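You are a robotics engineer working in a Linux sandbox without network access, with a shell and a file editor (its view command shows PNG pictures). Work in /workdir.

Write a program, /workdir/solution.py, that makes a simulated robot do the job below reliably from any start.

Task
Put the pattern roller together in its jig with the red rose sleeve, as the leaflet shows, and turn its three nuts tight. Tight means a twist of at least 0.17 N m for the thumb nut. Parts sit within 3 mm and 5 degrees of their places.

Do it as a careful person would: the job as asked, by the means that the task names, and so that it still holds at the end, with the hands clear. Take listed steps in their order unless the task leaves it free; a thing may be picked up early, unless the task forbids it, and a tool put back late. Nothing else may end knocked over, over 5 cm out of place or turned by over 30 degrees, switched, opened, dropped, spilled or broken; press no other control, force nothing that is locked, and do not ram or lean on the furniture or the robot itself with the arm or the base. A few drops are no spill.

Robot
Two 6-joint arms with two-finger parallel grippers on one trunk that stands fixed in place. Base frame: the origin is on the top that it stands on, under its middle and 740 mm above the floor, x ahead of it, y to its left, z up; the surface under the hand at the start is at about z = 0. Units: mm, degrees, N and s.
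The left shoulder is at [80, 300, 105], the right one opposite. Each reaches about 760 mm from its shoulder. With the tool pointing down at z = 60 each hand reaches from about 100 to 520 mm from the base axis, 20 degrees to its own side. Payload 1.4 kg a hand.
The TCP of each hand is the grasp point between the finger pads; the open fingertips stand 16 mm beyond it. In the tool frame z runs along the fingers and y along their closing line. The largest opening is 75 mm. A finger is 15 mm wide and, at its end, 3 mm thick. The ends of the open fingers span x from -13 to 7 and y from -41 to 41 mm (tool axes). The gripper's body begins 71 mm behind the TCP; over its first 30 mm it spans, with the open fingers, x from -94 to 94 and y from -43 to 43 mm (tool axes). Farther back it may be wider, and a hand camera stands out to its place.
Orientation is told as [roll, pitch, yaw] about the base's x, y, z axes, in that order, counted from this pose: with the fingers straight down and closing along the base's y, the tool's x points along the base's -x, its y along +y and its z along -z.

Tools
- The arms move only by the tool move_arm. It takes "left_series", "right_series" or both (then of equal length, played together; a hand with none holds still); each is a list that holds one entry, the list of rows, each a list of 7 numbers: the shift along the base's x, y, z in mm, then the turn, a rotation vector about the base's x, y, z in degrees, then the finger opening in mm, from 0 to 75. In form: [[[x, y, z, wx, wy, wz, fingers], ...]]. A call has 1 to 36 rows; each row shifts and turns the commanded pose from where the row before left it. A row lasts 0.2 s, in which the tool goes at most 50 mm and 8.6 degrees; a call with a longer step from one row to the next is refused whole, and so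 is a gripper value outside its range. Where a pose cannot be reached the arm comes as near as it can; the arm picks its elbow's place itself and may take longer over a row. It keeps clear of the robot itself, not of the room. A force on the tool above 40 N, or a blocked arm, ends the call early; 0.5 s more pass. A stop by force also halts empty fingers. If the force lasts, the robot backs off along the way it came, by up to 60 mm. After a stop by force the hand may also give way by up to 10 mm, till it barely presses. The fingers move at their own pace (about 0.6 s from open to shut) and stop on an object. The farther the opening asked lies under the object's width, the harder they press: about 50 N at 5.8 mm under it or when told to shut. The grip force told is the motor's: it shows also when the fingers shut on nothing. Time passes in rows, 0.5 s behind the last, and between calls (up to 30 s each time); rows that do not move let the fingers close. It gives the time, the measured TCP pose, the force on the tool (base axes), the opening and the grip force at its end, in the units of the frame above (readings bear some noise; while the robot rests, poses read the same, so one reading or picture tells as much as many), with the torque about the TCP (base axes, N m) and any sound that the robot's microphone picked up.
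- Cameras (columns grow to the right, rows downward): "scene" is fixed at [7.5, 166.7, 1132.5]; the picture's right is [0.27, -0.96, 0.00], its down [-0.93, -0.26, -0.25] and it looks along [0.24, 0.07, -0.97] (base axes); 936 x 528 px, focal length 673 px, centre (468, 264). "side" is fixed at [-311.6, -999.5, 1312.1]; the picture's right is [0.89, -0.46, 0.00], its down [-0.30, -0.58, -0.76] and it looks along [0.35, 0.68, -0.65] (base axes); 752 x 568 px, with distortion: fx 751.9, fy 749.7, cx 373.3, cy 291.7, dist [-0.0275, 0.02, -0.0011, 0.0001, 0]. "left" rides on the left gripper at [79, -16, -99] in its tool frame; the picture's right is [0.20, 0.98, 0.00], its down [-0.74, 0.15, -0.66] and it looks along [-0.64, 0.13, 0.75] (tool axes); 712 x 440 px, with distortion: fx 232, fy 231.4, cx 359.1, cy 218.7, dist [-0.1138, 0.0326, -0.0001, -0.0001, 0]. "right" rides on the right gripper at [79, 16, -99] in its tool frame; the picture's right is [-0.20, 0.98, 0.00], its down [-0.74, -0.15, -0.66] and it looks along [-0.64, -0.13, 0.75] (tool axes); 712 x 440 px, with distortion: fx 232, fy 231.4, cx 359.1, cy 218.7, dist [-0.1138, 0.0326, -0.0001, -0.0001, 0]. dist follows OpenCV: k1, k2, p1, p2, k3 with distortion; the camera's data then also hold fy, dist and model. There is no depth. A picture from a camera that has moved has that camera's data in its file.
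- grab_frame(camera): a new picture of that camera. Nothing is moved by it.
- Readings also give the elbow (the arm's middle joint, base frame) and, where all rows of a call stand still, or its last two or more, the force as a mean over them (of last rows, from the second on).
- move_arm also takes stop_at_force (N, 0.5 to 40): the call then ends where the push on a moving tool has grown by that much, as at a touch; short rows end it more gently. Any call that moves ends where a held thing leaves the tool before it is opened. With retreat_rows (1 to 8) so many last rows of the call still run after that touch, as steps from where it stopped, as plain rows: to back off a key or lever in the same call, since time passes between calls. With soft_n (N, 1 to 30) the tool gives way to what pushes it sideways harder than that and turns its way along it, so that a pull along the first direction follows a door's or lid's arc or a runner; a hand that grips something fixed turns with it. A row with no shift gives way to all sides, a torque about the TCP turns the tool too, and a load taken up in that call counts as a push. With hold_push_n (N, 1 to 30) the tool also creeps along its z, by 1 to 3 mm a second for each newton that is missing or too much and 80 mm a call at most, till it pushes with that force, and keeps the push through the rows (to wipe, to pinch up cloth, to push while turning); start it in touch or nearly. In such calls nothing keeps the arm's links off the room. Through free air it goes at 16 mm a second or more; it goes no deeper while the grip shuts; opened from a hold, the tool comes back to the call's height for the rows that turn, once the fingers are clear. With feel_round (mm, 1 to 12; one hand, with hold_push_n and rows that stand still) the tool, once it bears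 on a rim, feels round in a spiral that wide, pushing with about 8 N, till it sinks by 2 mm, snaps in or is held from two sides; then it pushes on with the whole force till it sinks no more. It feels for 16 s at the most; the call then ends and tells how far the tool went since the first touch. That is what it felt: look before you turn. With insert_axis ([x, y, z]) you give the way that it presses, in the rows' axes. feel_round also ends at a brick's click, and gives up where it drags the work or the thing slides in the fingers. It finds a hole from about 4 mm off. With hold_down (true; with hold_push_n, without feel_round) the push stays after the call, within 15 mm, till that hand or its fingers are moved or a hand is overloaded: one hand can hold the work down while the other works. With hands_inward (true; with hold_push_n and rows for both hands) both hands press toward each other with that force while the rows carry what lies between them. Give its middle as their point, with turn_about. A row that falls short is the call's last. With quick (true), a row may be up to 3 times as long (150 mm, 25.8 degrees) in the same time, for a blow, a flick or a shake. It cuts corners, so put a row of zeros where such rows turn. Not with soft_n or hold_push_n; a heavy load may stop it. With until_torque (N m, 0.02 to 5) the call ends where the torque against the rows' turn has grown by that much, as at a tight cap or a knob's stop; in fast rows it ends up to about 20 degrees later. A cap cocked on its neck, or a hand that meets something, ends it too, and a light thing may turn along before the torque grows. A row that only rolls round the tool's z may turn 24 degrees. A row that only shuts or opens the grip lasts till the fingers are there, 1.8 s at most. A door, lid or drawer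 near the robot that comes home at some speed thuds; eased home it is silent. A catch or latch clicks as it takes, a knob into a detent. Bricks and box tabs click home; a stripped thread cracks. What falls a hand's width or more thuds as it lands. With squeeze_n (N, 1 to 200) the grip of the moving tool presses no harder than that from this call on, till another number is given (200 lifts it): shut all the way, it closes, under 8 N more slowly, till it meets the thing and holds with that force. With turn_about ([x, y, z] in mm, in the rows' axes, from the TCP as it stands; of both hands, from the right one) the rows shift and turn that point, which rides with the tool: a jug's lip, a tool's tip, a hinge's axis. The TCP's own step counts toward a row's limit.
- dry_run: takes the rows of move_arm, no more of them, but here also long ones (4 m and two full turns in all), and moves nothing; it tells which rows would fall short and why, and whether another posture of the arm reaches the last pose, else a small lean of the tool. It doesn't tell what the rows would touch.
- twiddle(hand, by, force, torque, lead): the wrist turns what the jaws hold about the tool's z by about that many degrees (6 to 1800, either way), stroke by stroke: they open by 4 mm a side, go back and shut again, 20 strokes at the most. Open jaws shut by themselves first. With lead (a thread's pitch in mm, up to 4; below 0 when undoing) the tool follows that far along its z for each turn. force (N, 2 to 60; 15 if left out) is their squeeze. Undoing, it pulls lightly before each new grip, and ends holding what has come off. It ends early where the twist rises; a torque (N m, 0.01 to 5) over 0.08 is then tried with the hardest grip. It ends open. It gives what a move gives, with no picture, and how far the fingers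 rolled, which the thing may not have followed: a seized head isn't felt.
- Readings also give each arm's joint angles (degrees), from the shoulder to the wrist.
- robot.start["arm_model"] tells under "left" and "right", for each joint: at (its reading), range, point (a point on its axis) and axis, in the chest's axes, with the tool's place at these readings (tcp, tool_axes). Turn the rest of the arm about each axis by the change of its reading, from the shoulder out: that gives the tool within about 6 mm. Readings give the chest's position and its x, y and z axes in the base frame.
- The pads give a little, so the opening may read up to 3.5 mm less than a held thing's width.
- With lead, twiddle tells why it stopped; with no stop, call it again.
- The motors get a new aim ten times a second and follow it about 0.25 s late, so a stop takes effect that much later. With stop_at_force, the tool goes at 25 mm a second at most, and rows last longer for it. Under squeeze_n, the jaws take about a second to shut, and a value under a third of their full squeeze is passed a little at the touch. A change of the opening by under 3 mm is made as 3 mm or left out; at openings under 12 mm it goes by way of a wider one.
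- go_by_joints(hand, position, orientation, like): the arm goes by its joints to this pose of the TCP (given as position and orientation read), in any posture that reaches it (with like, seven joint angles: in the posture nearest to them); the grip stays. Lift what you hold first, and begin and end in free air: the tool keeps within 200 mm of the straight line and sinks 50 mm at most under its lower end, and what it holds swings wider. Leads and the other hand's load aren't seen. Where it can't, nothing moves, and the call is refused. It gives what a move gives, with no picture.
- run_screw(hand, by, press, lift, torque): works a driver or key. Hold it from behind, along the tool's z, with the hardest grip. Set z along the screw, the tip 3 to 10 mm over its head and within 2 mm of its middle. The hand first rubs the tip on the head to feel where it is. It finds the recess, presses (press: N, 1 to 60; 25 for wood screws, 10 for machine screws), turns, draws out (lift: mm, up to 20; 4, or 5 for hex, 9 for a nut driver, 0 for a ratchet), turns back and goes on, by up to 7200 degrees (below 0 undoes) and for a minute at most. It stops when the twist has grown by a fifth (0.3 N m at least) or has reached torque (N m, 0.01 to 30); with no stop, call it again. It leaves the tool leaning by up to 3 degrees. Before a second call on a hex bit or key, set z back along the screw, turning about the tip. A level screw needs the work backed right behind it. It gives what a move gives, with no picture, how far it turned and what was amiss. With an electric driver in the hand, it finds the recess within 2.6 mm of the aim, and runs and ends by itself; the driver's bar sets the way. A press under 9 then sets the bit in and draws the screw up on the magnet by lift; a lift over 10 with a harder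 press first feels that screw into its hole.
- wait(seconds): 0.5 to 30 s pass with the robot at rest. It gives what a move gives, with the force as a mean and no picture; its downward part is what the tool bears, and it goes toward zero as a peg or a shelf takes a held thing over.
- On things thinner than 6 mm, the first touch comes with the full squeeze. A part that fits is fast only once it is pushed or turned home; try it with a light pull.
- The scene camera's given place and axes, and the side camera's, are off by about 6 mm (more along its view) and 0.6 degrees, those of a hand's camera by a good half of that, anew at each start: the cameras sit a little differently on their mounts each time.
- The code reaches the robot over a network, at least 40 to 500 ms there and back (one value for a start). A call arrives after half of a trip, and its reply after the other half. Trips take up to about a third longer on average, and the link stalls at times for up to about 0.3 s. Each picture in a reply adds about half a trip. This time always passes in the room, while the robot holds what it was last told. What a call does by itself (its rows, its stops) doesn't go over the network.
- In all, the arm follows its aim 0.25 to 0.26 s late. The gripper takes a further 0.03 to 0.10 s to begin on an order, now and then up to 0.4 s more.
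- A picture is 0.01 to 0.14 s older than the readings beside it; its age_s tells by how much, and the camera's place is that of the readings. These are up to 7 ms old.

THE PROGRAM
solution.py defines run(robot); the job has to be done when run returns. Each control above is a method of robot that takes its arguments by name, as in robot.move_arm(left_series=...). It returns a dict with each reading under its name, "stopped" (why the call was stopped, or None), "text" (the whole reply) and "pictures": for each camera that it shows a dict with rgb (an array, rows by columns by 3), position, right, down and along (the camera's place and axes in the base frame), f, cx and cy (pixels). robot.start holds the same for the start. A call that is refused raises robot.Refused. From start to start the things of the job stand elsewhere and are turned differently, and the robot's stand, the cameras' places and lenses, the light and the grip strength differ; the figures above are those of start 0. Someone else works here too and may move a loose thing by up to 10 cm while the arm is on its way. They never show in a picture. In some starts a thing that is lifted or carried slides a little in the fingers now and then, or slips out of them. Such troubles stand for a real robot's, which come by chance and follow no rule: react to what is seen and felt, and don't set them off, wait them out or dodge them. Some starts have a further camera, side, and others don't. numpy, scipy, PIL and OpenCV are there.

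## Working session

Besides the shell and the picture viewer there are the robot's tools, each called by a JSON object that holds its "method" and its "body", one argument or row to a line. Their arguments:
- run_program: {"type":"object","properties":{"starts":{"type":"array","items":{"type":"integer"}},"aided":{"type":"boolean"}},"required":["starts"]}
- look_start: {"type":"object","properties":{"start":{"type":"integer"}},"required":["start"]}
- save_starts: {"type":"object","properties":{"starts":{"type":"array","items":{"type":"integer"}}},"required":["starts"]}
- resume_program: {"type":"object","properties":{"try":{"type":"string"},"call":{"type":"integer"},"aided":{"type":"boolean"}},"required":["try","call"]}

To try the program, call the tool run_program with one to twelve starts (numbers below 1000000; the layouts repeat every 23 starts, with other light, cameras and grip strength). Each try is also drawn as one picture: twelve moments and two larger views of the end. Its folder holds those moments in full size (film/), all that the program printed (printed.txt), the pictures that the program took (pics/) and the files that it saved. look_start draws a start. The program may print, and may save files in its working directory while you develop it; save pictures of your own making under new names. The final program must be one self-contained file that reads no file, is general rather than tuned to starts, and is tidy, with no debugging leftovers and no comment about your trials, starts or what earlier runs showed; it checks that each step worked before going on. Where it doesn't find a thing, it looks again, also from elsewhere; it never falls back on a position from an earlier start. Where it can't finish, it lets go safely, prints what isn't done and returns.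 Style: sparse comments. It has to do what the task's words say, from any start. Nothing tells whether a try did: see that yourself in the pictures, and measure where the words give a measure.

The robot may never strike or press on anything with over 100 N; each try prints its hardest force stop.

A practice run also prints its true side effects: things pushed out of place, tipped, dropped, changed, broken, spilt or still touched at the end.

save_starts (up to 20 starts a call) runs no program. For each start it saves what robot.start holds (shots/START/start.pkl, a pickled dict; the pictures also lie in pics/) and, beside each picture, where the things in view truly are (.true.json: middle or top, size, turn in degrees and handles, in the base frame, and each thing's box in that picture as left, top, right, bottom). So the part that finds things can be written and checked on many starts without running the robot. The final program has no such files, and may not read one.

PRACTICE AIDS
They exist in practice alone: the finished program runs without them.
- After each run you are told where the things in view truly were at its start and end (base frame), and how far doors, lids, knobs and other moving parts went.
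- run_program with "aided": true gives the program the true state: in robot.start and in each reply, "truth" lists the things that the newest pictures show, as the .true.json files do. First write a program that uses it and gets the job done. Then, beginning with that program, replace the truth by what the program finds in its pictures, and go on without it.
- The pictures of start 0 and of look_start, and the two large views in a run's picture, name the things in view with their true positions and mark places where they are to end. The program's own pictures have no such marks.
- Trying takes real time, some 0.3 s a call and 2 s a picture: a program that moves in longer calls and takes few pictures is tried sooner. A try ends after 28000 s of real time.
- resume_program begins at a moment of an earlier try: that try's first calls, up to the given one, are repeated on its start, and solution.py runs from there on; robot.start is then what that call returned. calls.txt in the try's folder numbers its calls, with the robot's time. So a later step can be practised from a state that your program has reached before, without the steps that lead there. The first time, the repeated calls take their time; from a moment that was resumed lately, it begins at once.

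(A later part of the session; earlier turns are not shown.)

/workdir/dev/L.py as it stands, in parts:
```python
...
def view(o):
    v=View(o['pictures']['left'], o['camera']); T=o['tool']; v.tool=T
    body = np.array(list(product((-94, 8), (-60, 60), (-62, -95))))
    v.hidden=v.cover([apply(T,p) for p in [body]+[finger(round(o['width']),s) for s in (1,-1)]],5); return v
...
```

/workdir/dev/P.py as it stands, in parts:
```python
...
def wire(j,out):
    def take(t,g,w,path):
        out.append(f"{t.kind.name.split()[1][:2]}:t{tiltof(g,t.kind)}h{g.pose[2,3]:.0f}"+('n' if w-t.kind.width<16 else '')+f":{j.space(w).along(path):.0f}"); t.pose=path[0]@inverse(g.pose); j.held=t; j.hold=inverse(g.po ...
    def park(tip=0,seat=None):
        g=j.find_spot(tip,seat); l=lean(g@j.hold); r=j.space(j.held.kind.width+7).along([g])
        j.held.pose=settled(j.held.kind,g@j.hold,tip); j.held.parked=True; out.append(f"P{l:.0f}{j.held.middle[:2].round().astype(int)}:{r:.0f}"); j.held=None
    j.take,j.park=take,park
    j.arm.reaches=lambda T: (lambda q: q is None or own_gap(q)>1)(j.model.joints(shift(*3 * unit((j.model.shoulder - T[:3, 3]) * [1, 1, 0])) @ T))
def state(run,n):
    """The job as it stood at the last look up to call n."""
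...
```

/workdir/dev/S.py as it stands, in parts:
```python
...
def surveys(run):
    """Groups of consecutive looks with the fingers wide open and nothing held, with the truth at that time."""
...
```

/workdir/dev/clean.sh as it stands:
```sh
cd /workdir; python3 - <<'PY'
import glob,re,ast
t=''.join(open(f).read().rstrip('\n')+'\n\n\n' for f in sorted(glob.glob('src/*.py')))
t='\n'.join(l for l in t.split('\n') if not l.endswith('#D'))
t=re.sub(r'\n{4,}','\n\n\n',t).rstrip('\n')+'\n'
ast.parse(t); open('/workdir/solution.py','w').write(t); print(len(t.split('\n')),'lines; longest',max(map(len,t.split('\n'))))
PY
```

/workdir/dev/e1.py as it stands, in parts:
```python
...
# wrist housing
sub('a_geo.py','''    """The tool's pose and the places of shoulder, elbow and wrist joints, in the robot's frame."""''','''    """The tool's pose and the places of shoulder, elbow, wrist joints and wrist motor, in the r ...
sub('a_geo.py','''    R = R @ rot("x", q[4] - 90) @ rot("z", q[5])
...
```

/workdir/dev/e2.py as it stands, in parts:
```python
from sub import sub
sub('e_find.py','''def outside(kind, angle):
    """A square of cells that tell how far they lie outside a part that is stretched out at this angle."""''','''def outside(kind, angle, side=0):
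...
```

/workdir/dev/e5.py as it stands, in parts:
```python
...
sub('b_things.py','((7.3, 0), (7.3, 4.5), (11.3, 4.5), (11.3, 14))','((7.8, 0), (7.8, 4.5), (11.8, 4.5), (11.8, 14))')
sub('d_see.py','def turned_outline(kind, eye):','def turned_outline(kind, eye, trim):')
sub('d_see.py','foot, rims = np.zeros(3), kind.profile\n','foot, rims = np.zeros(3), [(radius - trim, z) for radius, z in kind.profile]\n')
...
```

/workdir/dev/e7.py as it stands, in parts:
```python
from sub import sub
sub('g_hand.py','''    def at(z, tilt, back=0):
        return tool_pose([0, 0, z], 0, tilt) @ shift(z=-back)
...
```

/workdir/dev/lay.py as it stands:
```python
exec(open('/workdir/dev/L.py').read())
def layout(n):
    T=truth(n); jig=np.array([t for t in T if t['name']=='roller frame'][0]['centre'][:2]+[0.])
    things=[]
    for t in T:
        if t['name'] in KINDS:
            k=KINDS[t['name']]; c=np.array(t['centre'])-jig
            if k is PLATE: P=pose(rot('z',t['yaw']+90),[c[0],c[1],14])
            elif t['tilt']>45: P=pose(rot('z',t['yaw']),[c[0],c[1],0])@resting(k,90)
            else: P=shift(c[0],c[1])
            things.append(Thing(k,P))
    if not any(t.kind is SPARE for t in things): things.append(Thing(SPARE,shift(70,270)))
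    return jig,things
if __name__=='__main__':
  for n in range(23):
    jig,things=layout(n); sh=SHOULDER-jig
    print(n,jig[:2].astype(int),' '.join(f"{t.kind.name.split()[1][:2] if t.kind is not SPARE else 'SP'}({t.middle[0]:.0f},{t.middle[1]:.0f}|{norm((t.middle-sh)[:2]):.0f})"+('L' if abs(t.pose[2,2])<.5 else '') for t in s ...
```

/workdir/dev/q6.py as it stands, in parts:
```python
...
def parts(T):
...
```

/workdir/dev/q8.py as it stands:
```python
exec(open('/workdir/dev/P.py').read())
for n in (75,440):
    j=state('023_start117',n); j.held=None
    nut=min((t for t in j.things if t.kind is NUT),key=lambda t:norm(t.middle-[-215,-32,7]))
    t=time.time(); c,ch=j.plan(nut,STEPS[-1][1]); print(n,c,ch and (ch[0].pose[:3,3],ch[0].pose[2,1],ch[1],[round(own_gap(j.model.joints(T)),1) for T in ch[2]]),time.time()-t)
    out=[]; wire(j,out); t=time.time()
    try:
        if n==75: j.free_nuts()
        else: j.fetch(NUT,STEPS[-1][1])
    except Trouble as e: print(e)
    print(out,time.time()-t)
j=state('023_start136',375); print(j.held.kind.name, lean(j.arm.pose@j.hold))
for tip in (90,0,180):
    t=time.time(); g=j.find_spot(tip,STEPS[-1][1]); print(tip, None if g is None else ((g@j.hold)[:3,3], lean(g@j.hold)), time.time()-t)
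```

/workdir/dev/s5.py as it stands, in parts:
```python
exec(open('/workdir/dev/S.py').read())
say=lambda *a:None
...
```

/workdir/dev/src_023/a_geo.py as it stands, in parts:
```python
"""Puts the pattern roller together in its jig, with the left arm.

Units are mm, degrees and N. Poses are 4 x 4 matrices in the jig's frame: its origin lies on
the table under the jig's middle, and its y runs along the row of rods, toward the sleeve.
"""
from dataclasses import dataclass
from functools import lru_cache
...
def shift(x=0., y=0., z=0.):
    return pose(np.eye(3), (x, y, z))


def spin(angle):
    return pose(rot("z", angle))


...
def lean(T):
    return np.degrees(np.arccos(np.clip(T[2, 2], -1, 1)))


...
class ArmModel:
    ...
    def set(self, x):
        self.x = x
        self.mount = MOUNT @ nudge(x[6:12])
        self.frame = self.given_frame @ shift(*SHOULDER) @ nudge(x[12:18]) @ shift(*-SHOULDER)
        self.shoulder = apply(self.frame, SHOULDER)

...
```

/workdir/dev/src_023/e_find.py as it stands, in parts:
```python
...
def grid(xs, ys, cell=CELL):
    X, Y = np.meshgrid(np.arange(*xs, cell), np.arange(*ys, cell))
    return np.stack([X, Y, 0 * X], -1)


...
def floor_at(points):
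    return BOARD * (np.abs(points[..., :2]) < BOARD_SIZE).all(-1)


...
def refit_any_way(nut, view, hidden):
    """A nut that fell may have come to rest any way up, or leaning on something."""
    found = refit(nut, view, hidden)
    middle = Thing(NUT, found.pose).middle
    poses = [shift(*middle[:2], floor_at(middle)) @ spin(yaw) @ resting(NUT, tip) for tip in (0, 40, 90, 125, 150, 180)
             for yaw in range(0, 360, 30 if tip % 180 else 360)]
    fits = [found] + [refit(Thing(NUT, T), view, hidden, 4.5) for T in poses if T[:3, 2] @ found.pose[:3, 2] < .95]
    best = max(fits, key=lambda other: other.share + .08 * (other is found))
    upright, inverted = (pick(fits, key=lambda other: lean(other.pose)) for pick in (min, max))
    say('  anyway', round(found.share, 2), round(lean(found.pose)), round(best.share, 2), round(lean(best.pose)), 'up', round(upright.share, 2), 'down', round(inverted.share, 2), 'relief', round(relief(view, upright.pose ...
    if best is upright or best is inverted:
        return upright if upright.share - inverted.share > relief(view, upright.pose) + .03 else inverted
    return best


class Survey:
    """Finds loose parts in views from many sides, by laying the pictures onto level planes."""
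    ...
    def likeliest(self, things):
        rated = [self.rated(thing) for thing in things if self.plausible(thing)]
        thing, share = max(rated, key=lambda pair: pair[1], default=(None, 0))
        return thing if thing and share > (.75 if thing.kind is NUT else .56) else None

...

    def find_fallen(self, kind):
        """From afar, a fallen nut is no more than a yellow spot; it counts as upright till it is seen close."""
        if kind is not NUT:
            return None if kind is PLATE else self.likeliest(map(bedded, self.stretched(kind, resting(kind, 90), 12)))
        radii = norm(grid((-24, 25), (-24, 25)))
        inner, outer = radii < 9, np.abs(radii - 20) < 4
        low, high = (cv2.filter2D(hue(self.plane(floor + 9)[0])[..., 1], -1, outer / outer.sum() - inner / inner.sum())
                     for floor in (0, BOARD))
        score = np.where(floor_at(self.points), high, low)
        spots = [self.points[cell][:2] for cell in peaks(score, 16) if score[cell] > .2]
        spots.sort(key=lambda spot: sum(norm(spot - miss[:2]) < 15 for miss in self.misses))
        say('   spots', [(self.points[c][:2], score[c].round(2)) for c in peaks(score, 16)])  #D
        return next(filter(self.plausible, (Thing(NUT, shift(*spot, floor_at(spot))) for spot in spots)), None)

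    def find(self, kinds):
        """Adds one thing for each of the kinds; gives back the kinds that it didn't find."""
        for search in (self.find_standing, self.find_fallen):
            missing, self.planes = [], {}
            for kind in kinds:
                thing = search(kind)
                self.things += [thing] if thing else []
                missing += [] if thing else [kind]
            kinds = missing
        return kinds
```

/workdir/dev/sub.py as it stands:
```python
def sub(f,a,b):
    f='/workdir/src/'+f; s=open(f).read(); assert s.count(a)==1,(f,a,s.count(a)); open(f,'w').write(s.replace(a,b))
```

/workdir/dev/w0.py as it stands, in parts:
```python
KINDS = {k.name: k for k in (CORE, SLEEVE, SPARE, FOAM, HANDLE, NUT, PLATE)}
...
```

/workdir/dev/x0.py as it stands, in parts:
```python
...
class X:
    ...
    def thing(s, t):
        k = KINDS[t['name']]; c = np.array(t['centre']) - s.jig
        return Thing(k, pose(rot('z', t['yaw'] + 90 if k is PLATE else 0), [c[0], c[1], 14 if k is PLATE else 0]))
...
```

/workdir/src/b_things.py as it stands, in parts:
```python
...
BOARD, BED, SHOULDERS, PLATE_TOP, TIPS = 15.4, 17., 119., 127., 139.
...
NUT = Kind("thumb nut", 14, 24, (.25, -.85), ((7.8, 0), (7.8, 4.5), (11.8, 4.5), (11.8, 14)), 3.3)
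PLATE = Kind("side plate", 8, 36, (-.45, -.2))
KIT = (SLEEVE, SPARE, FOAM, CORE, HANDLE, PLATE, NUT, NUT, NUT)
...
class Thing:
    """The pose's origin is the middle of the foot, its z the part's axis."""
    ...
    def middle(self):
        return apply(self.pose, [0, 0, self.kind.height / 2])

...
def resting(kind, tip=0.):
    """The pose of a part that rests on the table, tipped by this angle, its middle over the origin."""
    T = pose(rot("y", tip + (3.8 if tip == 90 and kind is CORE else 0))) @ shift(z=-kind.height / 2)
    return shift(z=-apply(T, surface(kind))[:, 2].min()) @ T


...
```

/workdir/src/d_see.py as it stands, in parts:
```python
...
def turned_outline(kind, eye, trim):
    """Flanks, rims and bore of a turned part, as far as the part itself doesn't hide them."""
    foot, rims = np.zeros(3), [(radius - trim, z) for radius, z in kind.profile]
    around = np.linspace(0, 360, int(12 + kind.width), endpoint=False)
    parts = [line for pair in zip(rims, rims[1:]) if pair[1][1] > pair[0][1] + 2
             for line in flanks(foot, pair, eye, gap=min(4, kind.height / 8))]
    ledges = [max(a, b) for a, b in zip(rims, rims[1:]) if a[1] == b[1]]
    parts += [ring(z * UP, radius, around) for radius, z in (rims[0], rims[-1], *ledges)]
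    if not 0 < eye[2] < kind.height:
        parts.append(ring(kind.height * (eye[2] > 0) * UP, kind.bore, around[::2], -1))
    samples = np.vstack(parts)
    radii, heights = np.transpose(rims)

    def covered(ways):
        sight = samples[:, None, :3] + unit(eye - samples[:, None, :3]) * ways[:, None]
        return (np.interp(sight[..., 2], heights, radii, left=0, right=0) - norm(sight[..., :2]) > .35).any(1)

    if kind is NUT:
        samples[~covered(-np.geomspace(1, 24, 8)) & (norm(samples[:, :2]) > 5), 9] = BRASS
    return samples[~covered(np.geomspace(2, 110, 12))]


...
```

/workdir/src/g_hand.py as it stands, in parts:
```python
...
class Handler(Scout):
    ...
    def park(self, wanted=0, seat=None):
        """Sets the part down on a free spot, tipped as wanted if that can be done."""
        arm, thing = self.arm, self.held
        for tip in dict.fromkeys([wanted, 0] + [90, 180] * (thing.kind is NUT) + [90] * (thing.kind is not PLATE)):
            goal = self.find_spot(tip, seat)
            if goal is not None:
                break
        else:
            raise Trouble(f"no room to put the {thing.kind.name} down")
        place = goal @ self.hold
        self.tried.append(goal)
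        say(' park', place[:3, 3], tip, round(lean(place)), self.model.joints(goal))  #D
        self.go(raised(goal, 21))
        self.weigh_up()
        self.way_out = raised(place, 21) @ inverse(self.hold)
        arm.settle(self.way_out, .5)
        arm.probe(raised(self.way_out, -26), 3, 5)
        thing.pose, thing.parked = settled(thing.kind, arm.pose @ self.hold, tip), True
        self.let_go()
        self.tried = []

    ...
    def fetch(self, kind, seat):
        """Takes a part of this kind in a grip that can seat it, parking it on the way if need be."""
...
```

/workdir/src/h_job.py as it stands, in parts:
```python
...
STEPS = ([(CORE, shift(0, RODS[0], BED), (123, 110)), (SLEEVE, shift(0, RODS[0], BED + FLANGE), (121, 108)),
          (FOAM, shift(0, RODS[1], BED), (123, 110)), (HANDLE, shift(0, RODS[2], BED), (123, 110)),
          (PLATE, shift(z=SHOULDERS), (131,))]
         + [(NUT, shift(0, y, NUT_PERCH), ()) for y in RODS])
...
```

```bash
cd /workdir; for r in 140 142 146 147 150 156 157 158 159 160; do f=runs/024_start$r/out.txt; echo "$r perch $(grep -c ' perch' $f) feel $(grep -c ' feel' $f) strokes $(grep -c ' stroke' $f) pulls $(grep -c ' pull' $f) parks $(grep -c ' park' $f) wind $(grep ' wind' $f | tr '\n' ' ') tight $(grep '^ tight' $f | cut -c7-11 | tr '\n' ' ')"; done; grep -vE "^\s+(hue|rated|spots|cal|holes)" runs/024_start157/out.txt | grep -n "" | sed -n '/# 2[0-9][0-9] /,/# 3[0-9][0-9] /p' | cut -c1-250 | head -50
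```

```text
140 perch 3 feel 0 strokes 25 pulls 3 parks 2 wind  wind 120 -120 0.0  wind 122 -122 0.0  wind 120 -122 0.0  tight  0.0   0.0  
142 perch 3 feel 0 strokes 22 pulls 2 parks 0 wind  wind 120 -122 0.0  wind 120 -122 0.0  wind 120 -122 0.0  tight  0.0   0.0  
146 perch 3 feel 0 strokes 27 pulls 3 parks 1 wind  wind 122 -120 0.0  wind 120 -120 0.0  wind 122 -120 0.0  tight  0.0   0.0   0.0  
147 perch 4 feel 0 strokes 27 pulls 3 parks 0 wind  wind 120 -122 0.0  wind 120 -124 0.0  wind 120 -122 0.0  tight  0.0   0.0   0.0  
150 perch 3 feel 0 strokes 27 pulls 3 parks 0 wind  wind 122 -122 0.0  wind 120 -122 0.0  wind 120 -122 0.0  tight  0.0   0.0   0.0  
156 perch 3 feel 0 strokes 27 pulls 3 parks 0 wind  wind 122 -120 0.0  wind 120 -120 0.5  wind 120 -120 2.0  tight  0.5   0.0   0.0  
157 perch 7 feel 0 strokes 26 pulls 2 parks 0 wind  wind 126 -116 0.0  wind 126 -116 0.0  wind 126 -116 0.0  tight  1.0   0.5  
158 perch 3 feel 0 strokes 28 pulls 4 parks 1 wind  wind 120 -124 0.0  wind 118 -124 0.0  wind 120 -124 0.0  tight  0.0   0.0   0.0  
159 perch 3 feel 0 strokes 27 pulls 3 parks 0 wind  wind 124 -120 0.0  wind 124 -120 0.0  wind 122 -118 0.0  tight  0.0   0.0   0.0  
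160 perch 3 feel 1 strokes 24 pulls 3 parks 2 wind  wind 124 -118 0.0  wind 122 -118 0.0  wind 124 -120 0.0  tight  0.5   0.0  
84:    stop # 213 t 302.5 real 560 p [  0.2 -22.1 125.4] F [-0.2, -1.0, -0.9] M [-0.01, 0.02, 0.02] w 35.2 50.0 stopped in row 5 (left hand): the force on the tool changed by as much as w
85:  hold 65 [78. 76.] [ 0.1 -0.1  0.2 -0.1  0.1  0.1] mid [ -0.8   0.1 124.7] 0.3 w 35.2 T[  0.  -1. 123.] -90 0
86: placed 176 200 0.88 [-0.6 -0.2  1.1  0.   0.   0. ] T[  0.  -1. 123.] -90 0 # 218 t 306.9
87:MARK 218 6 t 306.9 real 573 cpu 17
88:take thumb nut [-161.2  -73.2   -0.1] grip [ 0.  0. 19.] 0 None 40 [-24.1 -23.2 147.7  56.8  88.1  21.4] # 218 t 306.9
89:  anyway 0.99 0 0.99 0 up 0.99 down 0.53 relief 0.03
90:  check 84 85 0.99 [-0.9  0.7 -0.2  0.   0.   0. ] T[-161.  -73.    7.] 98 0
91:  hold 29 [70. 67.] [ 0.3  0.7  0.1 -0.   0.1  0. ] mid [-163.1  -72.1    6.3] 0.1 w 22.3 T[-162.  -72.    7.] 97 0
92:    stop # 229 t 322.2 real 594 p [-161.6  -72.1   54.5] F [-1.0, -0.4, -0.7] M [0.04, -0.02, 0.02] w 0.0 36.1 stopped in row 5 (left hand): the held thing left the tool; the commanded p
93:TROUBLE the thumb nut is not in the fingers # 230 t 322.2 T[ -41. -135.    7.] -112 0
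94:survey 8 sl[ 0. 67. 68.]/0 ro[ 0. 16. 67.]/0 co[ 0. 67. 67.]/0 ha[  0. -67.  68.]/0 pl[  0.   0. 123.]/0 sl[ 70. 270.  48.]/0 nu[-162.  -72.    6.]/0 nu[ -41. -135.    7.]/0 nu[ -45. -261.    7.]/0
95:take thumb nut [ -44.7 -261.4   -0. ] grip [ 0.  0. 19.] 0 None 40 [ 30.3  14.9 113.2  53.5  87.7  25.8] # 274 t 360.9
96:  anyway 0.79 0 0.79 0 up 0.79 down 0.46 relief 0.03
97:  check 67 85 0.79 [ 0.6  0.5  0.3  0.   0.  -0. ] T[ -43. -261.    7.] 60 0
98:  hold 36 [75. 85.] [-2.   0.3 -0.3  0.  -6.9  0. ] mid [ -43.3 -260.4    7.2] 6.9 w 22.8 T[ -43. -261.    7.] 59 0
99:  hold 38 [90. 90.] [ 0.2  0.  -0.   0.   1.   0. ] mid [ -42.7 -260.1   44. ] 5.9 w 22.8 T[ -43. -261.   44.] 59 0
100: present [-42.9  12.7  83.4  86.6  82.6  72.3] 7.6 # 288
101:    stop # 289 t 387.6 real 683 p [ -11.2 -201.7  143.4] F [1.3, 0.4, 0.4] M [-0.01, -0.03, -0.01] w 0.0 38.4 stopped in row 5 (left hand): the held thing left the tool; the commanded p
102:TROUBLE the arm was stopped on its way # 290 t 389.1 T[ -41. -135.    7.] -112 0
103:survey 8 sl[ 0. 67. 68.]/0 ro[ 0. 16. 67.]/0 co[ 0. 67. 67.]/0 ha[  0. -67.  68.]/0 pl[  0.   0. 123.]/0 sl[ 70. 269.  47.]/0 nu[-161.  -73.    6.]/0 nu[ -41. -135.    7.]/0 nu[  13. -253.    7.]/0
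104:take thumb nut [  13.4 -252.8   -0.1] grip [ 0.  0. 19.] 0 None 40 [26.6 25.3 98.9 57.4 87.7  2.1] # 349 t 422.0
```

```bash
cd /workdir; grep -E "TROUBLE|^take|check|next| park|survey|anyway" runs/024_start160/out.txt | cut -c1-230 | head -30; echo; grep -E "TROUBLE|^take|check|hold| park|survey|anyway" runs/024_start142/out.txt | cut -c1-200 | head -64
```

```text
survey 16 sl[-145.   21.   47.]/0 sl[ 70. 269.  47.]/0 ro[-103.  197.   50.]/0 co[-31. 230.  50.]/0 ha[-128.  -90.   51.]/0 pl[119. -59.  17.]/0 nu[ -56. -259.    7.]/0 nu[-70.  49.   7.]/0 nu[-62. -80.   7.]/0
take wooden core [-31.2 229.8  -0.3] grip [ 0.  0. 86.] 20 None 48 [-54.6  20.3  88.9  50.4  91.8   2.7] # 82 t 64.3
  check 130 168 0.77 [-0.7  1.6  0.2  0.  -0.  -0. ] T[-33. 231.  50.] 177 0
    next ribbed sleeve 95 114
    next foam roller 88 126
take rose sleeve [-144.6   20.8   -0.2] grip [ 0.  0. 81.] 20 None 68 [-43.6 -32.4 137.   56.   95.4  13.1] # 121 t 133.7
  check 16 163 0.1 [ 4.8 -4.4 -0.1  0.  -0.   0. ] T[-228.   40.   48.] 0 0
TROUBLE the rose sleeve is not where it was # 126 t 149.4 T[-228.   40.   48.] 0 0
survey 8 co[ 0. 67. 67.]/0 sl[-229.   43.   48.]/0 sl[ 71. 269.  47.]/0 ro[-102.  196.   51.]/0 ha[-127.  -94.   51.]/0 pl[118. -61.  18.]/0 nu[ -57. -261.    7.]/0 nu[-70.  50.   7.]/0 nu[-62. -81.   7.]/0
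take rose sleeve [-229.    43.3    0.7] grip [ 0.  0. 81.] 20 None 68 [-73.5 -37.8 138.7  60.8  98.8  22.8] # 185 t 183.4
  check 84 164 0.51 [ 1.1 -2.4 -0.9  0.  -0.   0. ] T[-228.   40.   48.] 0 0
TROUBLE the rose sleeve is not where it was # 192 t 215.9 T[-228.   40.   48.] 0 0
survey 8 co[ 0. 67. 67.]/0 sl[-229.   43.   48.]/0 sl[ 71. 269.  46.]/0 ro[-103.  197.   50.]/0 ha[-128.  -92.   51.]/0 pl[119. -62.  18.]/0 nu[ -57. -261.    7.]/0 nu[-64. -81.   7.]/0 nu[-70.  48.   7.]/0
take rose sleeve [-228.9   43.1    0.8] grip [ 0.  0. 81.] 20 None 68 [-80.  -36.7 138.   62.7  77.2 -40.6] # 259 t 246.2
  check 125 164 0.76 [ 2.9 -2.2 -1.7  0.  -0.   0. ] T[-228.   40.   48.] 0 0
    next wooden handle 68 141
take foam roller [-103.3  197.     0.1] grip [ 0.  0. 86.] 26 None 64 [-61.8   0.8 113.3  39.5  89.2  -4. ] # 306 t 326.2
  check 111 160 0.69 [ 1.3 -1.5  0.1 -0.   0.  -0. ] T[-103.  197.   50.] 106 0
take wooden handle [-128.4  -92.2   -0.4] grip [ 0.  0. 64.] 20 None 45 [  0.4 -40.3 143.7  59.2  99.5  26.6] # 355 t 408.1
  check 111 140 0.79 [ 1.5  1.6 -0.8  0.   0.   0. ] T[-128.  -92.   51.] 89 0
take thumb nut [-63.5 -81.2   0.1] grip [-11.8   0.   21. ] 35 0 32 [-17.6 -36.5 155.9  31.5  69.1 -34.5] # 410 t 465.3
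  anyway 0.76 0 0.76 0 up 0.76 down 0.67 relief 0.03
  check 78 102 0.76 [-0.2  0.2 -0.7  0.  -0.   0. ] T[-63. -81.   7.] -31 0
 park [-220.2  148.8    4.4] 0 10 [-80.1 -15.1 140.8  29.5  90.1  -2.3]
take side plate [118.5 -61.8  13.9] grip [  0. -20.   6.] 0 None 52 [-9.2 29.2 91.9 58.9 89.5 76.2] # 436 t 511.6
  check 197 200 0.98 [-1.   0.4  1.2  0.   0.   0.1] T[118. -62.  18.] -92 0
take thumb nut [-219.7  149.3    0. ] grip [ 0.  0. 19.] 0 None 40 [-80.8  10.2 117.6  51.7  90.    1.6] # 469 t 552.9
  anyway 0.81 0 0.81 0 up 0.81 down 0.52 relief 0.05
  check 69 85 0.81 [-0.6 -1.  -0.3  0.   0.   0. ] T[-222.  150.    7.] 67 0
take thumb nut [ -56.9 -261.2    0.1] grip [ 0.  0. 19.] 0 None 40 [ 33.3  11.5 116.4  51.9  89.1  26.1] # 502 t 593.1

survey 17 sl[ -7. 168.  47.]/0 sl[ 71. 270.  47.]/0 ro[-177.  184.   50.]/0 co[-85. -26.  50.]/0 ha[-129.  -98.   51.]/0 pl[  87. -180.   18.]/0 nu[124.  10.   7.]/0 nu[ -29. -132.    7.]/0 nu[-122. -
take wooden core [-85.  -25.6  -0.2] grip [ 0.  0. 86.] 20 None 48 [-23.7 -28.4 134.   52.   89.2  -3.3] # 43 t 87.8
  check 133 168 0.79 [ 2.1 -1.  -0.4  0.  -0.   0. ] T[-84. -27.  50.] -121 0
  hold 111 [88. 88.] [ 0.4  0.7 -0.7  0.2  0.5 -0.1] mid [-83.1 -25.4  50. ] 0.5 w 29.5 T[-84. -27.  50.] -121 0
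TROUBLE the wooden core is not in the fingers # 60 t 119.6 T[-84. -28.  50.] -117 0
survey 8 sl[ -6. 167.  46.]/0 sl[ 71. 270.  46.]/0 ro[-177.  182.   50.]/0 co[-83. -28.  50.]/0 ha[-129. -100.   51.]/0 pl[  86. -181.   18.]/0 nu[124.  10.   7.]/0 nu[-122. -174.    7.]/0 nu[ -29. -1
take wooden core [-83.7 -28.8  -0.3] grip [ 0.  0. 86.] 20 None 48 [-21.2 -27.4 133.3  53.   96.6  18. ] # 84 t 156.0
  check 130 168 0.77 [ 0.3  1.7 -1.2  0.  -0.   0. ] T[-84. -28.  50.] -117 0
  hold 104 [83. 74.] [ 0.   1.4 -1.3  0.5  0.6 -0.2] mid [-84.2 -25.   49.6] 1.2 w 29.5 T[-84. -27.  50.] -117 0
  hold 103 [83. 82.] [ 0.1 -0.1 -0.2  0.  -0.  -0. ] mid [-82.7 -26.2 105.9] 1.1 w 29.5 T[-83. -28. 106.] -117 0
  hold 103 [83. 83.] [ 0.1 -0.1 -0.1  0.1  0.1 -0.1] mid [  0.1  67.  209.4] 0.2 w 29.5 T[ -1.  65. 210.] -117 1
  hold 107 [86. 86.] [-0.1  0.  -0.   0.  -0.1 -0. ] mid [  0.5  68.3 194.6] 0.5 w 29.5 T[  0.  66. 196.] -117 1
  hold 103 [83. 77.] [ 0. -0.  0.  0. -0. -0.] mid [ -0.3  68.7 193.7] 0.3 w 29.5 T[  0.  66. 195.] -117 1
  hold 106 [85. 86.] [-0.   0.1 -0.  -0.1 -0.1  0. ] mid [ -0.7  67.9 173.2] 0.2 w 29.5 T[ -1.  66. 174.] -117 1
  hold 105 [84. 85.] [-0.   0.1  0.  -0.1 -0.   0. ] mid [ -0.9  69.4 159.7] 0.2 w 29.5 T[ -1.  67. 160.] -117 1
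TROUBLE the wooden core is not in the fingers # 123 t 210.3 T[ 0. 67. 67.] -120 0
survey 8 co[ 0. 67. 67.]/0 sl[ -7. 167.  46.]/0 sl[ 71. 269.  46.]/0 ro[-179.  187.   50.]/0 ha[-130. -101.   51.]/0 pl[  87. -184.   18.]/0 nu[ -29. -134.    7.]/0 nu[-122. -174.    7.]/0 nu[124.   9
take rose sleeve [ -6.7 167.3  -1.4] grip [ 0.  0. 81.] 20 None 68 [-46.5  12.1 100.4  44.6  91.9   3.3] # 144 t 254.7
  check 132 164 0.8 [-1.   3.4 -0.9  0.  -0.   0. ] T[ -8. 168.  48.] -143 0
  hold 89 [80. 81.] [-3.1  0.7  0.1  0.7 -1.  -0.3] mid [ -7.1 173.4  46.5] 1.5 w 49.5 T[ -8. 168.  48.] -143 1
  hold 93 [83. 82.] [ 2.6  1.2 -0.6 -0.4  1.2  0.1] mid [ -8.3 173.4 100.4] 0.8 w 48.8 T[ -9. 170. 102.] -143 1
  hold 84 [75. 70.] [ 0.  -0.2 -0.3  0.1 -0.1 -0. ] mid [ -0.2  67.2 207.3] 0.3 w 48.8 T[ -1.  63. 209.] -158 0
  hold 92 [82. 81.] [ 0.2 -0.1 -0.2  0.1 -0.  -0.1] mid [ -1.2  68.7 190.3] 0.3 w 48.8 T[ -3.  66. 191.] -158 1
  hold 89 [79. 79.] [-0.2  0.1  0.   0.  -0.2 -0. ] mid [ -0.7  67.1 168.7] 0.3 w 48.8 T[ -2.  64. 170.] -158 1
  hold 98 [85. 85.] [-0.1 -0.3 -0.1 -0.3 -0.2  0.1] mid [  1.4  67.  156.3] 0.6 w 51.0 T[  0.  65. 157.] -157 1
  hold 103 [51. 87.] [ 2.9 -0.1  2.2 -0.1  0.7  0.1] mid [ 0.5 68.  67.9] 0.4 w 51.0 T[-1. 66. 69.] -156 0
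take foam roller [-179.3  186.9    0.1] grip [ 0.  0. 86.] 26 None 64 [-75.2  -8.3 121.   38.1  88.4  -4.6] # 183 t 317.2
  check 117 159 0.74 [ 1.2 -2.8 -0.4  0.  -0.  -0. ] T[-177.  183.   50.] -41 0
  hold 90 [76. 80.] [-0.3  1.6 -0.4  0.2  0.  -0.1] mid [-179.5  185.3   50.3] 0.3 w 46.8 T[-178.  184.   50.] -41 0
  hold 81 [69. 72.] [ 0.   0.4 -0.2 -0.1 -0.1  0.1] mid [-179.2  183.9  105.6] 0.2 w 46.8 T[-178.  183.  105.] -41 0
  hold 90 [77. 79.] [-0.2  0.1  0.5 -0.1 -0.6  0.1] mid [ -0.3  15.8 209.2] 0.9 w 46.2 T[  0.  14. 210.] -33 1
  hold 91 [78. 80.] [ 0.1 -0.1 -0.   0.   0.  -0. ] mid [ -1.5  16.1 192.4] 0.1 w 46.2 T[  0.  14. 193.] -33 0
  hold 89 [76. 76.] [-0.   0.1 -0.1 -0.1 -0.1  0. ] mid [ -1.6  16.7 173.1] 0.1 w 46.2 T[ -1.  14. 173.] -33 0
  hold 93 [80. 80.] [-0.2  0.2  0.4 -0.1 -0.1  0.1] mid [ -0.9  16.3 160.2] 0.2 w 46.2 T[  0.  15. 161.] -32 1
  hold 81 [70. 69.] [-0.2 -0.1 -0.1  0.2 -0.1 -0.1] mid [-1.3 17.5 67.6] 0.8 w 46.2 T[ 0. 16. 68.] -33 1
take wooden handle [-130.1 -100.5    0.1] grip [ 0.  0. 64.] 20 None 45 [  3.9 -43.1 144.4  59.6 101.2  32.5] # 218 t 368.2
  check 122 140 0.87 [ 0.6  2.3 -0.1  0.  -0.   0. ] T[-130. -100.   51.] 109 0
  hold 59 [75. 81.] [-0.1  0.7 -0.4 -0.2  0.3  0.1] mid [-129.6  -97.5   51.4] 0.3 w 27.8 T[-130.  -99.   51.] 108 1
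  hold 67 [82. 75.] [ 0.3 -0.4 -0.9  0.6  1.  -0.2] mid [-129.1  -96.5  131.7] 1.3 w 27.8 T[-130.  -98.  131.] 108 1
  hold 74 [88. 85.] [ 0.1 -0.1  0.   0.3  0.  -0.1] mid [  0.1 -66.5 210.1] 0.3 w 27.8 T[ -2. -67. 210.] 83 1
  hold 72 [85. 85.] [-0.2 -0.   0.1 -0.  -0.   0. ] mid [  0.3 -66.6 193.7] 0.2 w 27.8 T[ -2. -68. 193.] 84 1
  hold 71 [84. 84.] [ 0.   0.2 -0.  -0.   0.   0. ] mid [  1.3 -66.4 174. ] 0.1 w 27.8 T[ -1. -68. 174.] 83 1
  hold 72 [83. 84.] [ 0.3  0.3 -0.1 -0.2  0.2  0.1] mid [ -0.3 -66.1 161.9] 0.3 w 27.8 T[ -2. -68. 161.] 83 1
  hold 71 [85. 84.] [ 0.9  0.2 -0.4 -0.1  1.1  0. ] mid [  0.9 -66.5  69.1] 0.5 w 27.5 T[ -1. -68.  69.] 83 1
take side plate [  86.6 -183.6   13.7] grip [  0. -20.   6.] 0 None 52 [ 10.   20.1 104.9  52.7  90.2 104.3] # 253 t 418.5
  check 200 200 1.0 [-1.2  3.   0.7  0.   0.  -0.2] T[  86. -182.   18.] -86 0
  hold 74 [89. 88.] [ 0.   0.9 -0.4 -0.2  0.6 -0. ] mid [  84.7 -180.2   18.6] 0.6 w 35.2 T[  85. -182.   18.] -86 0
TROUBLE the side plate is not in the fingers # 270 t 441.4 T[  88. -182.   18.] -84 0
survey 8 co[ 0. 67. 67.]/0 sl[ 0. 67. 68.]/0 ro[ 0. 16. 67.]/0 ha[  0. -67.  68.]/0 sl[ 69. 270.  46.]/0 pl[  89. -183.   18.]/0 nu[124.  10.   7.]/0 nu[-122. -174.    7.]/0 nu[ -29. -134.    7.]/0
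take side plate [  88.6 -182.9   13.7] grip [  0. -15.   6.] 0 None 52 [ 22.   26.7  95.5  55.6  90.  -61.3] # 290 t 474.4
  check 169 169 1.0 [ 0.9  0.3  1.1  0.   0.  -0.2] T[  88. -182.   18.] -84 0
  hold 104 [100. 100.] [ 0.2  0.3 -0.  -0.1  0.1 -0.1] mid [  89.8 -182.2   18.6] 0.2 w 35.2 T[  88. -182.   18.] -84 0
TROUBLE the side plate is not in the fingers # 306 t 501.3 T[  90. -183.   18.] -83 0
survey 8 co[ 0. 67. 67.]/0 sl[ 0. 67. 68.]/0 ro[ 0. 16. 67.]/0 ha[  0. -67.  68.]/0 sl[ 72. 269.  45.]/0 pl[  90. -181.   18.]/0 nu[ -29. -133.    7.]/0 nu[123.   9.   7.]/0 nu[-122. -173.    7.]/0
take side plate [  90.2 -181.3   13.9] grip [  0. -20.  18.] 0 None 52 [ 22.4  26.7  92.6  58.5  90.  -60.5] # 325 t 540.8
  check 168 168 1.0 [ 1.2 -0.9  1.   0.   0.  -0.1] T[  90. -183.   18.] -83 0
  hold 108 [100. 100.] [-0.7  1.7 -0.1 -0.2  0.1 -0.4] mid [  93.3 -182.2   19.2] 0.4 w 35.0 T[  92. -183.   18.] -83 0
  hold 108 [100. 100.] [-0.1 -0.   0.1  0.2  0.1 -0. ] mid [  92.8 -182.9   50.4] 0.5 w 35.0 T[  92. -183.   49.] -83 0
  hold 107 [99. 99.] [ 0.   0.   0.1  0.3 -0.   0. ] mid [ -0.1   0.9 163.6] 0.3 w 35.0 T[ -1.   0. 163.] -90 0
  hold 108 [100. 100.] [-0.   0.   0.  -0.   0.1  0. ] mid [ -0.4   1.  146.8] 0.2 w 35.0 T[ -2.   0. 146.] -90 0
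  hold 100 [92. 90.] [-0.1  0.   0.1 -0.1  0.1  0. ] mid [  0.8   0.6 136.6] 0.2 w 35.0 T[  0.   0. 136.] -90 0
  hold 91 [83. 83.] [ 0.2  0.   0.   0.  -0.2 -0.1] mid [  1.1   0.3 123.5] 0.4 w 35.0 T[  0.   0. 123.] -90 0
take thumb nut [-122.  -173.2    0.1] grip [ 0.  0. 19.] 0 None 40 [ 26.6 -11.9 139.6  50.2  89.9   7. ] # 357 t 586.3
  anyway 0.96 0 0.96 0 up 0.96 down 0.45 relief 0.05
```

```bash
cd /workdir/dev; cp -r ../src src_024; cat S.py; cat > e9.py <<'EOF'
from sub import sub
sub('e_find.py','''    poses = [shift(*middle[:2], floor_at(middle)) @ spin(yaw) @ resting(NUT, tip) for tip in (0, 40, 90, 125, 150, 180)
''','''    floor = PLATE_TOP if middle[2] > SHOULDERS else floor_at(middle)
    poses = [shift(*middle[:2], floor) @ spin(yaw) @ resting(NUT, tip) for tip in (0, 40, 90, 125, 150, 180)
''')
sub('e_find.py','''    def find_fallen(self, kind):
''','''    def find_stranded(self, kind):
        """A nut that fell may have stayed on top of the side plate."""
        if kind is not NUT or not any(thing.mounted and thing.kind is PLATE for thing in self.things):
            return None
        return self.likeliest(Thing(NUT, shift(x, y, PLATE_TOP) @ resting(NUT, tip))
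                              for x, y, _ in grid((-14, 15), (-77, 78), 7).reshape(-1, 3) for tip in (0, 180))

    def find_fallen(self, kind):
''')
sub('e_find.py','for search in (self.find_standing, self.find_fallen):','for search in (self.find_standing, self.find_stranded, self.find_fallen):')
EOF
python3 e9.py; cat > s6.py <<'EOF'
exec(open('/workdir/dev/S.py').read())
import time
def say(*a):
    if a[0]=='   rated' and a[2][2]>100: print(*a)
for run in sys.argv[1:]:
    for G,truth in surveys(run)[1:5]:
        G=[o for o in G if [p.tobytes() for _,p,_ in o['things']]==[p.tobytes() for _,p,_ in G[0]['things']]][:22]
        if not any(k=='side plate' and m for k,P,m in G[0]['things']): continue
        t=time.time(); S=Survey([view(o) for o in G],[Thing(KINDS[k],P,m) for k,P,m in G[0]['things']],[]); kinds=list(KIT)
        for th in S.things: kinds.remove(th.kind)
        miss=S.find(kinds)
        print(run,G[0]['n'],len(G),'miss',[k.name for k in miss],[(t.middle.round(1).tolist(),round(lean(t.pose))) for t in S.things if t.kind is NUT and not t.mounted],'truth',[c.round().tolist() for k,c,_,_ in truth if k is NUT],round(time.time()-t),flush=True)
EOF
(timeout 100 python3 s6.py 024_start157 024_start142 023_start136 > /tmp/s6b.txt 2>&1 &) ; timeout 100 python3 s6.py 023_start137; cat /tmp/s6b.txt
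```

```text
exec(open('/workdir/dev/L.py').read())
def surveys(run):
    """Groups of consecutive looks with the fingers wide open and nothing held, with the truth at that time."""
    L=pickle.load(open(glob.glob(f'/workdir/runs/{run}')[0]+'/log.pkl','rb')); jig=np.array([t for t in L[0]['truth'] if t['name']=='roller frame'][0]['centre'][:2]+[0.])
    out=[]; cur=[]
    for o in L+[dict(tag='look',width=0)]:
        if o.get('tag')!='look': continue
        if o['width']>72 and 'held' not in o: cur.append(o)
        else:
            if len(cur)>=4:
                tr={}
                for x in cur:
                    for t in x.get('truth',[]):
                        if t['name'] in KINDS: tr[(t['name'],)+tuple(np.round(np.array(t['centre'])/8))]=(KINDS[t['name']],np.array(t['centre'])-jig,t['yaw'],t['tilt'])
                out.append((cur,list(tr.values())))
            cur=[]
    return out
023_start137 410 12 miss ['thumb nut'] [([-63.8, -80.2, 6.9], 0)] truth [[-2861.0, -1024.0, -728.0], [0.0, 66.0, 140.0], [-63.0, -81.0, 7.0], [-3002.0, -1073.0, -728.0]] 2
   rated thumb nut [  0. -28. 134.] 0 [0.42 0.32] [36, 26]
   rated thumb nut [  0. -28. 134.] 180 [0.46 0.3 ] [59, 38]
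   rated thumb nut [  7. -28. 134.] 0 [0.42 0.41] [36, 35]
   rated thumb nut [  7. -28. 134.] 180 [0.47 0.45] [60, 57]
   rated thumb nut [ 14. -28. 134.] 0 [0.38 0.33] [32, 28]
   rated thumb nut [ 14. -28. 134.] 180 [0.5  0.45] [64, 58]
   rated thumb nut [  0. -21. 134.] 0 [0.85 0.85] [72, 71]
   rated thumb nut [  0. -21. 134.] 180 [0.83 0.38] [105, 49]
   rated thumb nut [  7. -21. 134.] 0 [0.86 0.85] [72, 72]
   rated thumb nut [  7. -21. 134.] 180 [0.88 0.85] [112, 108]
   rated thumb nut [ 14. -21. 134.] 0 [0.85 0.76] [72, 65]
   rated thumb nut [ 14. -21. 134.] 180 [0.87 0.86] [111, 109]
   rated thumb nut [  0. -14. 134.] 0 [0.85 0.3 ] [71, 26]
   rated thumb nut [  0. -14. 134.] 180 [0.39 0.38] [50, 48]
   rated thumb nut [  7. -14. 134.] 0 [0.86 0.85] [72, 72]
   rated thumb nut [  7. -14. 134.] 180 [0.85 0.82] [108, 106]
   rated thumb nut [ 14. -14. 134.] 0 [0.85 0.74] [72, 64]
   rated thumb nut [ 14. -14. 134.] 180 [0.86 0.48] [109, 61]
   rated thumb nut [  7.  -7. 134.] 180 [0.36 0.31] [46, 39]
   rated thumb nut [ 14.  -7. 134.] 0 [0.4  0.32 0.27] [34, 27, 23]
   rated thumb nut [ 14.  -7. 134.] 180 [0.43 0.35 0.29] [55, 44, 37]
023_start137 557 12 miss ['thumb nut'] [([8.2, -19.9, 134.0], 180)] truth [[-3002.0, -1073.0, -728.0], [0.0, 66.0, 140.0], [7.0, -18.0, 134.0]] 4
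024_start157 235 8 miss [] [([-161.5, -71.6, 6.2], 0), ([-41.5, -134.8, 7.0], 0), ([-44.7, -261.4, 7.0], 0)] truth [[-162.0, -72.0, 7.0], [-41.0, -135.0, 7.0], [-43.0, -261.0, 7.0]] 2
024_start157 295 8 miss [] [([-161.4, -72.7, 6.1], 0), ([-40.6, -135.1, 7.0], 0), ([13.4, -252.8, 6.9], 0)] truth [[-162.0, -72.0, 7.0], [-41.0, -135.0, 7.0], [13.0, -255.0, 7.0]] 1
023_start136 296 8 miss [] [([-205.1, -99.4, 6.9], 0), ([-186.3, -34.7, 7.0], 0)] truth [[0.0, 67.0, 140.0], [-205.0, -99.0, 7.0], [-188.0, -35.0, 7.0]] 1
```

```bash
cd /workdir/dev; cat > q10.py <<'EOF'
exec(open('/workdir/dev/P.py').read())
for (x,y,tip) in ((8,-20,180),(8,-20,0),(-5,42,0),(-3,42,180)):
    j=state('023_start137',575); j.held=None
    j.things.append(Thing(NUT,shift(x,y,PLATE_TOP)@resting(NUT,tip)))
    out=[]; wire(j,out); t=time.time()
    try: j.fetch(NUT,STEPS[-2][1])
    except Trouble as e: print(e)
    print((x,y,tip),out,round(time.time()-t))
EOF
timeout 200 python3 q10.py
```

```text
(8, -20, 180) ['nu:t6h19:8'] 2
(8, -20, 0) ['nu:t6h19:8'] 5
(-5, 42, 0) ['nu:t12h19:8'] 4
(-3, 42, 180) ['nu:t12h19:8'] 2
```

```bash
cd /workdir/dev; sed -i 's/    j.things.append(Thing(NUT/    j.things=[t for t in j.things if t.mounted or t.kind is not NUT]\n    j.things.append(Thing(NUT/' q10.py; timeout 200 python3 q10.py
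```

```text
(8, -20, 180) ['nu:t-135h-4n:2', 'P100[-220  150]:22', 'nu:t-45h18:8', 'P10[-220  150]:16', 'nu:t0h19:8'] 3
(8, -20, 0) ['nu:t6h19n:2'] 2
(-5, 42, 0) ['nu:t6h19:2'] 1
(-3, 42, 180) ['nu:t-140h-5:2', 'P100[-220  150]:19', 'nu:t-45h18:8', 'P10[-220  150]:16', 'nu:t0h19:8'] 2
```

```bash
cd /workdir; for r in 140 142 146 147 150 156 157 158 159 160; do f=runs/024_start$r/out.txt; echo "$r $(grep -A1 ' perch' $f | grep -E 'perch|hold' | sed -E 's/.*perch \[.* ([0-9.]+) *\]/P\1/; s/.*mid \[([^]]*)\].* T\[([^]]*)\].*/(\1 | \2)/' | tr -s ' ' | tr '\n' ' ')"; done; grep -h " pull" runs/024_start1{59,56,50}/out.txt | cut -c1-200
```

```text
140 P135.6 ( -1. 67.8 142.9 | 0. 66. 140.) P132.9 ( -0.5 15.5 139.4 | 0. 16. 140.) P133.2 ( -0.5 -66.9 140. | 0. -68. 140.) 
142 P133. ( -0.8 67.7 140.2 | 1. 67. 141.) P133.4 ( 0. 18.6 140.6 | 1. 17. 141.) P133.8 ( 0.3 -64.7 140.7 | 1. -66. 141.) 
146 P133.5 ( 0.3 67.4 140.9 | -1. 67. 140.) P132.2 ( 1.5 16.8 139.6 | 1. 16. 141.) P133.4 ( -0.8 -66.9 140.3 | -1. -67. 140.) 
147 P137.7 P133.4 ( 0.5 68.8 140. | 1. 67. 141.) P133.5 ( 0.9 17.1 139.5 | 1. 16. 140.) P133.5 ( -0. -66.8 140.2 | -1. -68. 140.) 
150 P133.6 ( -0.5 65.8 140.6 | -1. 66. 140.) P133.5 ( -0.5 16. 140.3 | -1. 16. 140.) P134.3 ( 0.6 -67.1 141.1 | 1. -68. 141.) 
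156 P133. ( -0.2 67. 140.3 | 0. 66. 141.) P133. ( -0.3 15.2 139.9 | 0. 16. 140.) P133. ( -1.8 -67.1 139.9 | -1. -67. 140.) 
157 P142.8 P142.4 P142.8 P141.7 P133.7 ( -3.5 64.8 140.9 | 0. 67. 139.) P133.5 ( -0. 16.7 140.2 | 0. 17. 140.) P132.8 ( 0.7 -65.8 139.6 | 0. -67. 140.) 
158 P133. ( 0.9 68.7 139.9 | 0. 68. 140.) P136. ( -0.6 17.9 142.7 | 0. 16. 140.) P134.8 ( 1. -65.4 141.5 | 0. -67. 140.) 
159 P134.2 ( -0.9 68.1 141.2 | 0. 67. 140.) P134.1 ( 0.3 18.1 141.4 | 1. 16. 141.) P133.6 ( -0.4 -65. 140.7 | 0. -67. 140.) 
160 P132.8 ( 0.8 66. 139.7 | -1. 66. 141.) P133.8 ( 1. 14.9 140.6 | 0. 15. 140.) P132.2 ( 1.2 -66.6 139.2 | 0. -67. 140.) 
  pull [ 4.  5. -2.  0.] [13. 14. 12. 19. 24. 24. 39.] 51.8 T[  0.  68. 134.] -39 0
  pull [0. 1. 3. 7.] [ 8. 22. 15. 20. 23. 27.] 51.7 T[  0.  17. 135.] 140 0
  pull [ 0.  0. -2.  2.] [ 5.  4.  9. 13. 10. 13. 24. 25. 24.] 52.0 T[ -1. -66. 134.] 114 0
  pull [2. 2. 2. 4.] [ 2.  2.  2.  8.  7.  9. 19. 10. 13. 20. 30. 28.] 52.3 T[  0. -67. 135.] 21 0
  pull [3. 1. 7. 3.] [ 4.  3.  6.  9. 10. 11. 18. 22. 28. 28.] 51.6 T[  1.  15. 135.] 44 0
  pull [-4.  0.  1.  4.] [ 4.  2.  5. 13.  7. 19. 14. 18. 19. 22. 26. 30.] 51.7 T[  1.  67. 134.] -104 0
  pull [0. 0. 2. 4.] [10.  3. 18. 20. 24. 27.] 57.2 T[ -1. -66. 134.] -74 0
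  pull [0. 3. 7. 3.] [ 7.  6.  8. 15. 24. 19. 22. 30.] 56.8 T[  0.  68. 135.] -36 0
  pull [5. 3. 3. 4.] [ 6. 17. 20. 25. 38.] 57.2 T[  0.  16. 134.] -152 0
```

```bash
cd /workdir/dev; cat > e10.py <<'EOF'
from sub import sub
sub('g_hand.py','''        for tip in dict.fromkeys([wanted, 0] + [90, 180] * (thing.kind is NUT) + [90] * (thing.kind is not PLATE)):
''','''        tips = {NUT: (0, 90, 180), PLATE: (0,)}.get(thing.kind, (0, 90))
        for tip in sorted(tips, key=lambda angle: angle != wanted):
''')
sub('d_see.py','''    """Flanks, rims and bore of a turned part, as far as the part itself doesn't hide them."""''','''    """Flanks, rims and bore of a turned part made thinner by the trim, as far as it doesn't hide them itself."""''')
sub('a_geo.py','''"""Puts the pattern roller together in its jig, with the left arm.

''','''"""Puts the pattern roller together in its jig, with the left arm.

The hand's camera finds the jig, which also serves to learn the arm's errors, and then the parts.
Each part is measured in the fingers and lowered over its rod by feel; the nuts are turned last.

''')
EOF
python3 e10.py; sh clean.sh; cd /workdir; python3 - <<'EOF'
import ast,builtins,re,symtable
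src=open('solution.py').read(); t=ast.parse(src)
defs=set()
for n in ast.walk(t):
    if isinstance(n,(ast.FunctionDef,ast.ClassDef)): defs.add(n.name)
top=set()
for n in t.body:
    if isinstance(n,(ast.Import,ast.ImportFrom)): top|={a.asname or a.name for a in n.names}
    elif isinstance(n,ast.Assign): top|={x.id for tg in n.targets for x in ast.walk(tg) if isinstance(x,ast.Name)}
    elif isinstance(n,(ast.FunctionDef,ast.ClassDef)): top.add(n.name)
print('unused',[d for d in defs|top if len(re.findall(r'\b'+d+r'\b',src))<2])
def walk(s):
    for y in s.get_symbols():
        if y.is_global() and y.is_referenced() and y.get_name() not in top and not hasattr(builtins,y.get_name()): print('undefined',y.get_name(),s.get_name())
        if s.get_type()=='function' and y.is_local() and not y.is_referenced() and y.get_name() not in('_','self') and not any(y.get_name() in c.get_identifiers() for c in s.get_children()): print('unused local',y.get_name(),s.get_name())
    for c in s.get_children(): walk(c)
walk(symtable.symtable(src,'s','exec'))
print([l for l in src.split('\n') if re.search(r'\b(say|status|open|pickle|truth|while)\b|\.true\(|\.mark\(|robot\.n\b',l)])
EOF
grep -n "#" solution.py; cd /tmp/fk; timeout 120 python3 /workdir/dev/fake.py 0 90 | tail -3 | cut -c1-200; cd /workdir/dev; timeout 100 python3 q8.py | head -4
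```

```text
1778 lines; longest 120
unused ['run']
undefined y top
undefined r top
undefined top top
undefined side top
undefined x top
undefined z top
undefined radius top
unused local .0 genexpr
unused local .0 genexpr
unused local .0 genexpr
unused local .0 genexpr
unused local thing mask
unused local eye mask
unused local .0 genexpr
unused local .0 genexpr
unused local .0 genexpr
unused local T misses
unused local look flanks
unused local trim turned_outline
unused local foot turned_outline
unused local across bedded
unused local .0 genexpr
unused local floor refit_any_way
unused local .0 genexpr
unused local .0 genexpr
unused local edges stretched
unused local solids stretched
unused local .0 genexpr
unused local .0 genexpr
unused local .0 genexpr
unused local .0 genexpr
unused local .0 genexpr
unused local .0 genexpr
unused local .0 genexpr
unused local .0 genexpr
unused local .0 genexpr
unused local .0 genexpr
unused local curve steps
unused local above find_lookouts
unused local marks calibrate
unused local .0 genexpr
unused local by_corner grips
unused local pitch turns
unused local rise descents
unused local slant descents
unused local askew descents
unused local grip ways_to_take
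unused local grip ways_to_seat
unused local T lambda
unused local without space
unused local .0 genexpr
unused local .0 genexpr
unused local .0 genexpr
unused local .0 genexpr
unused local .0 genexpr
unused local .0 genexpr
unused local .0 genexpr
unused local .0 genexpr
unused local .0 genexpr
unused local .0 genexpr
['                while path[0] > 0:', '        while postures:']
23:# ---------------------------------------------------------------- geometry
122:# ---------------------------------------------------------------- the arm's kinematics
169:    # Joint offsets, camera mount, the robot's place, sag of the joints that bear weight.
229:# ---------------------------------------------------------------- the things of the job
316:# The jig and its rods, the wall and its sill, and the trim laid out for another job.
336:# Spheres round the hand, margin included, that the robot keeps off its own foot and upper arm.
385:# ---------------------------------------------------------------- free space
476:# ---------------------------------------------------------------- pictures and outlines
741:# ---------------------------------------------------------------- finding things
978:# ---------------------------------------------------------------- moving the arm
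1105:# ---------------------------------------------------------------- looking round
1208:# ---------------------------------------------------------------- taking and setting parts
1407:        # One picture tells little about distance, so a part that has not slid keeps most of its own.
1502:# ---------------------------------------------------------------- turning a nut
1582:# ---------------------------------------------------------------- the assembly
1584:# In the leaflet's order: each part, its seat, and the heights at which its bore has taken rod or core.
Stopped: can't find the jig.
Not done: fitting a wooden core, fitting a rose sleeve, fitting a foam roller, fitting a wooden handle, fitting a side plate, fitting a thumb nut, fitting a thumb nut, fitting a thumb nut, tightening 
75 28.218551199929834 (array([ 9.03,  1.74, 22.19]), np.float64(-0.1621145397667547), 32, [np.float64(6.1), np.float64(7.2), np.float64(4.0), np.float64(4.0)]) 4.983840703964233
[] 9.75297236442566
440 28.2069253115394 (array([ 9.03,  1.74, 22.19]), np.float64(-0.1621145397667547), 32, [np.float64(5.8), np.float64(6.8), np.float64(3.6), np.float64(3.7)]) 4.5032570362091064
['nu:t-21h22n:3', 'P0[-195  175]:14', 'nu:t0h19:8'] 4.779731273651123
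```

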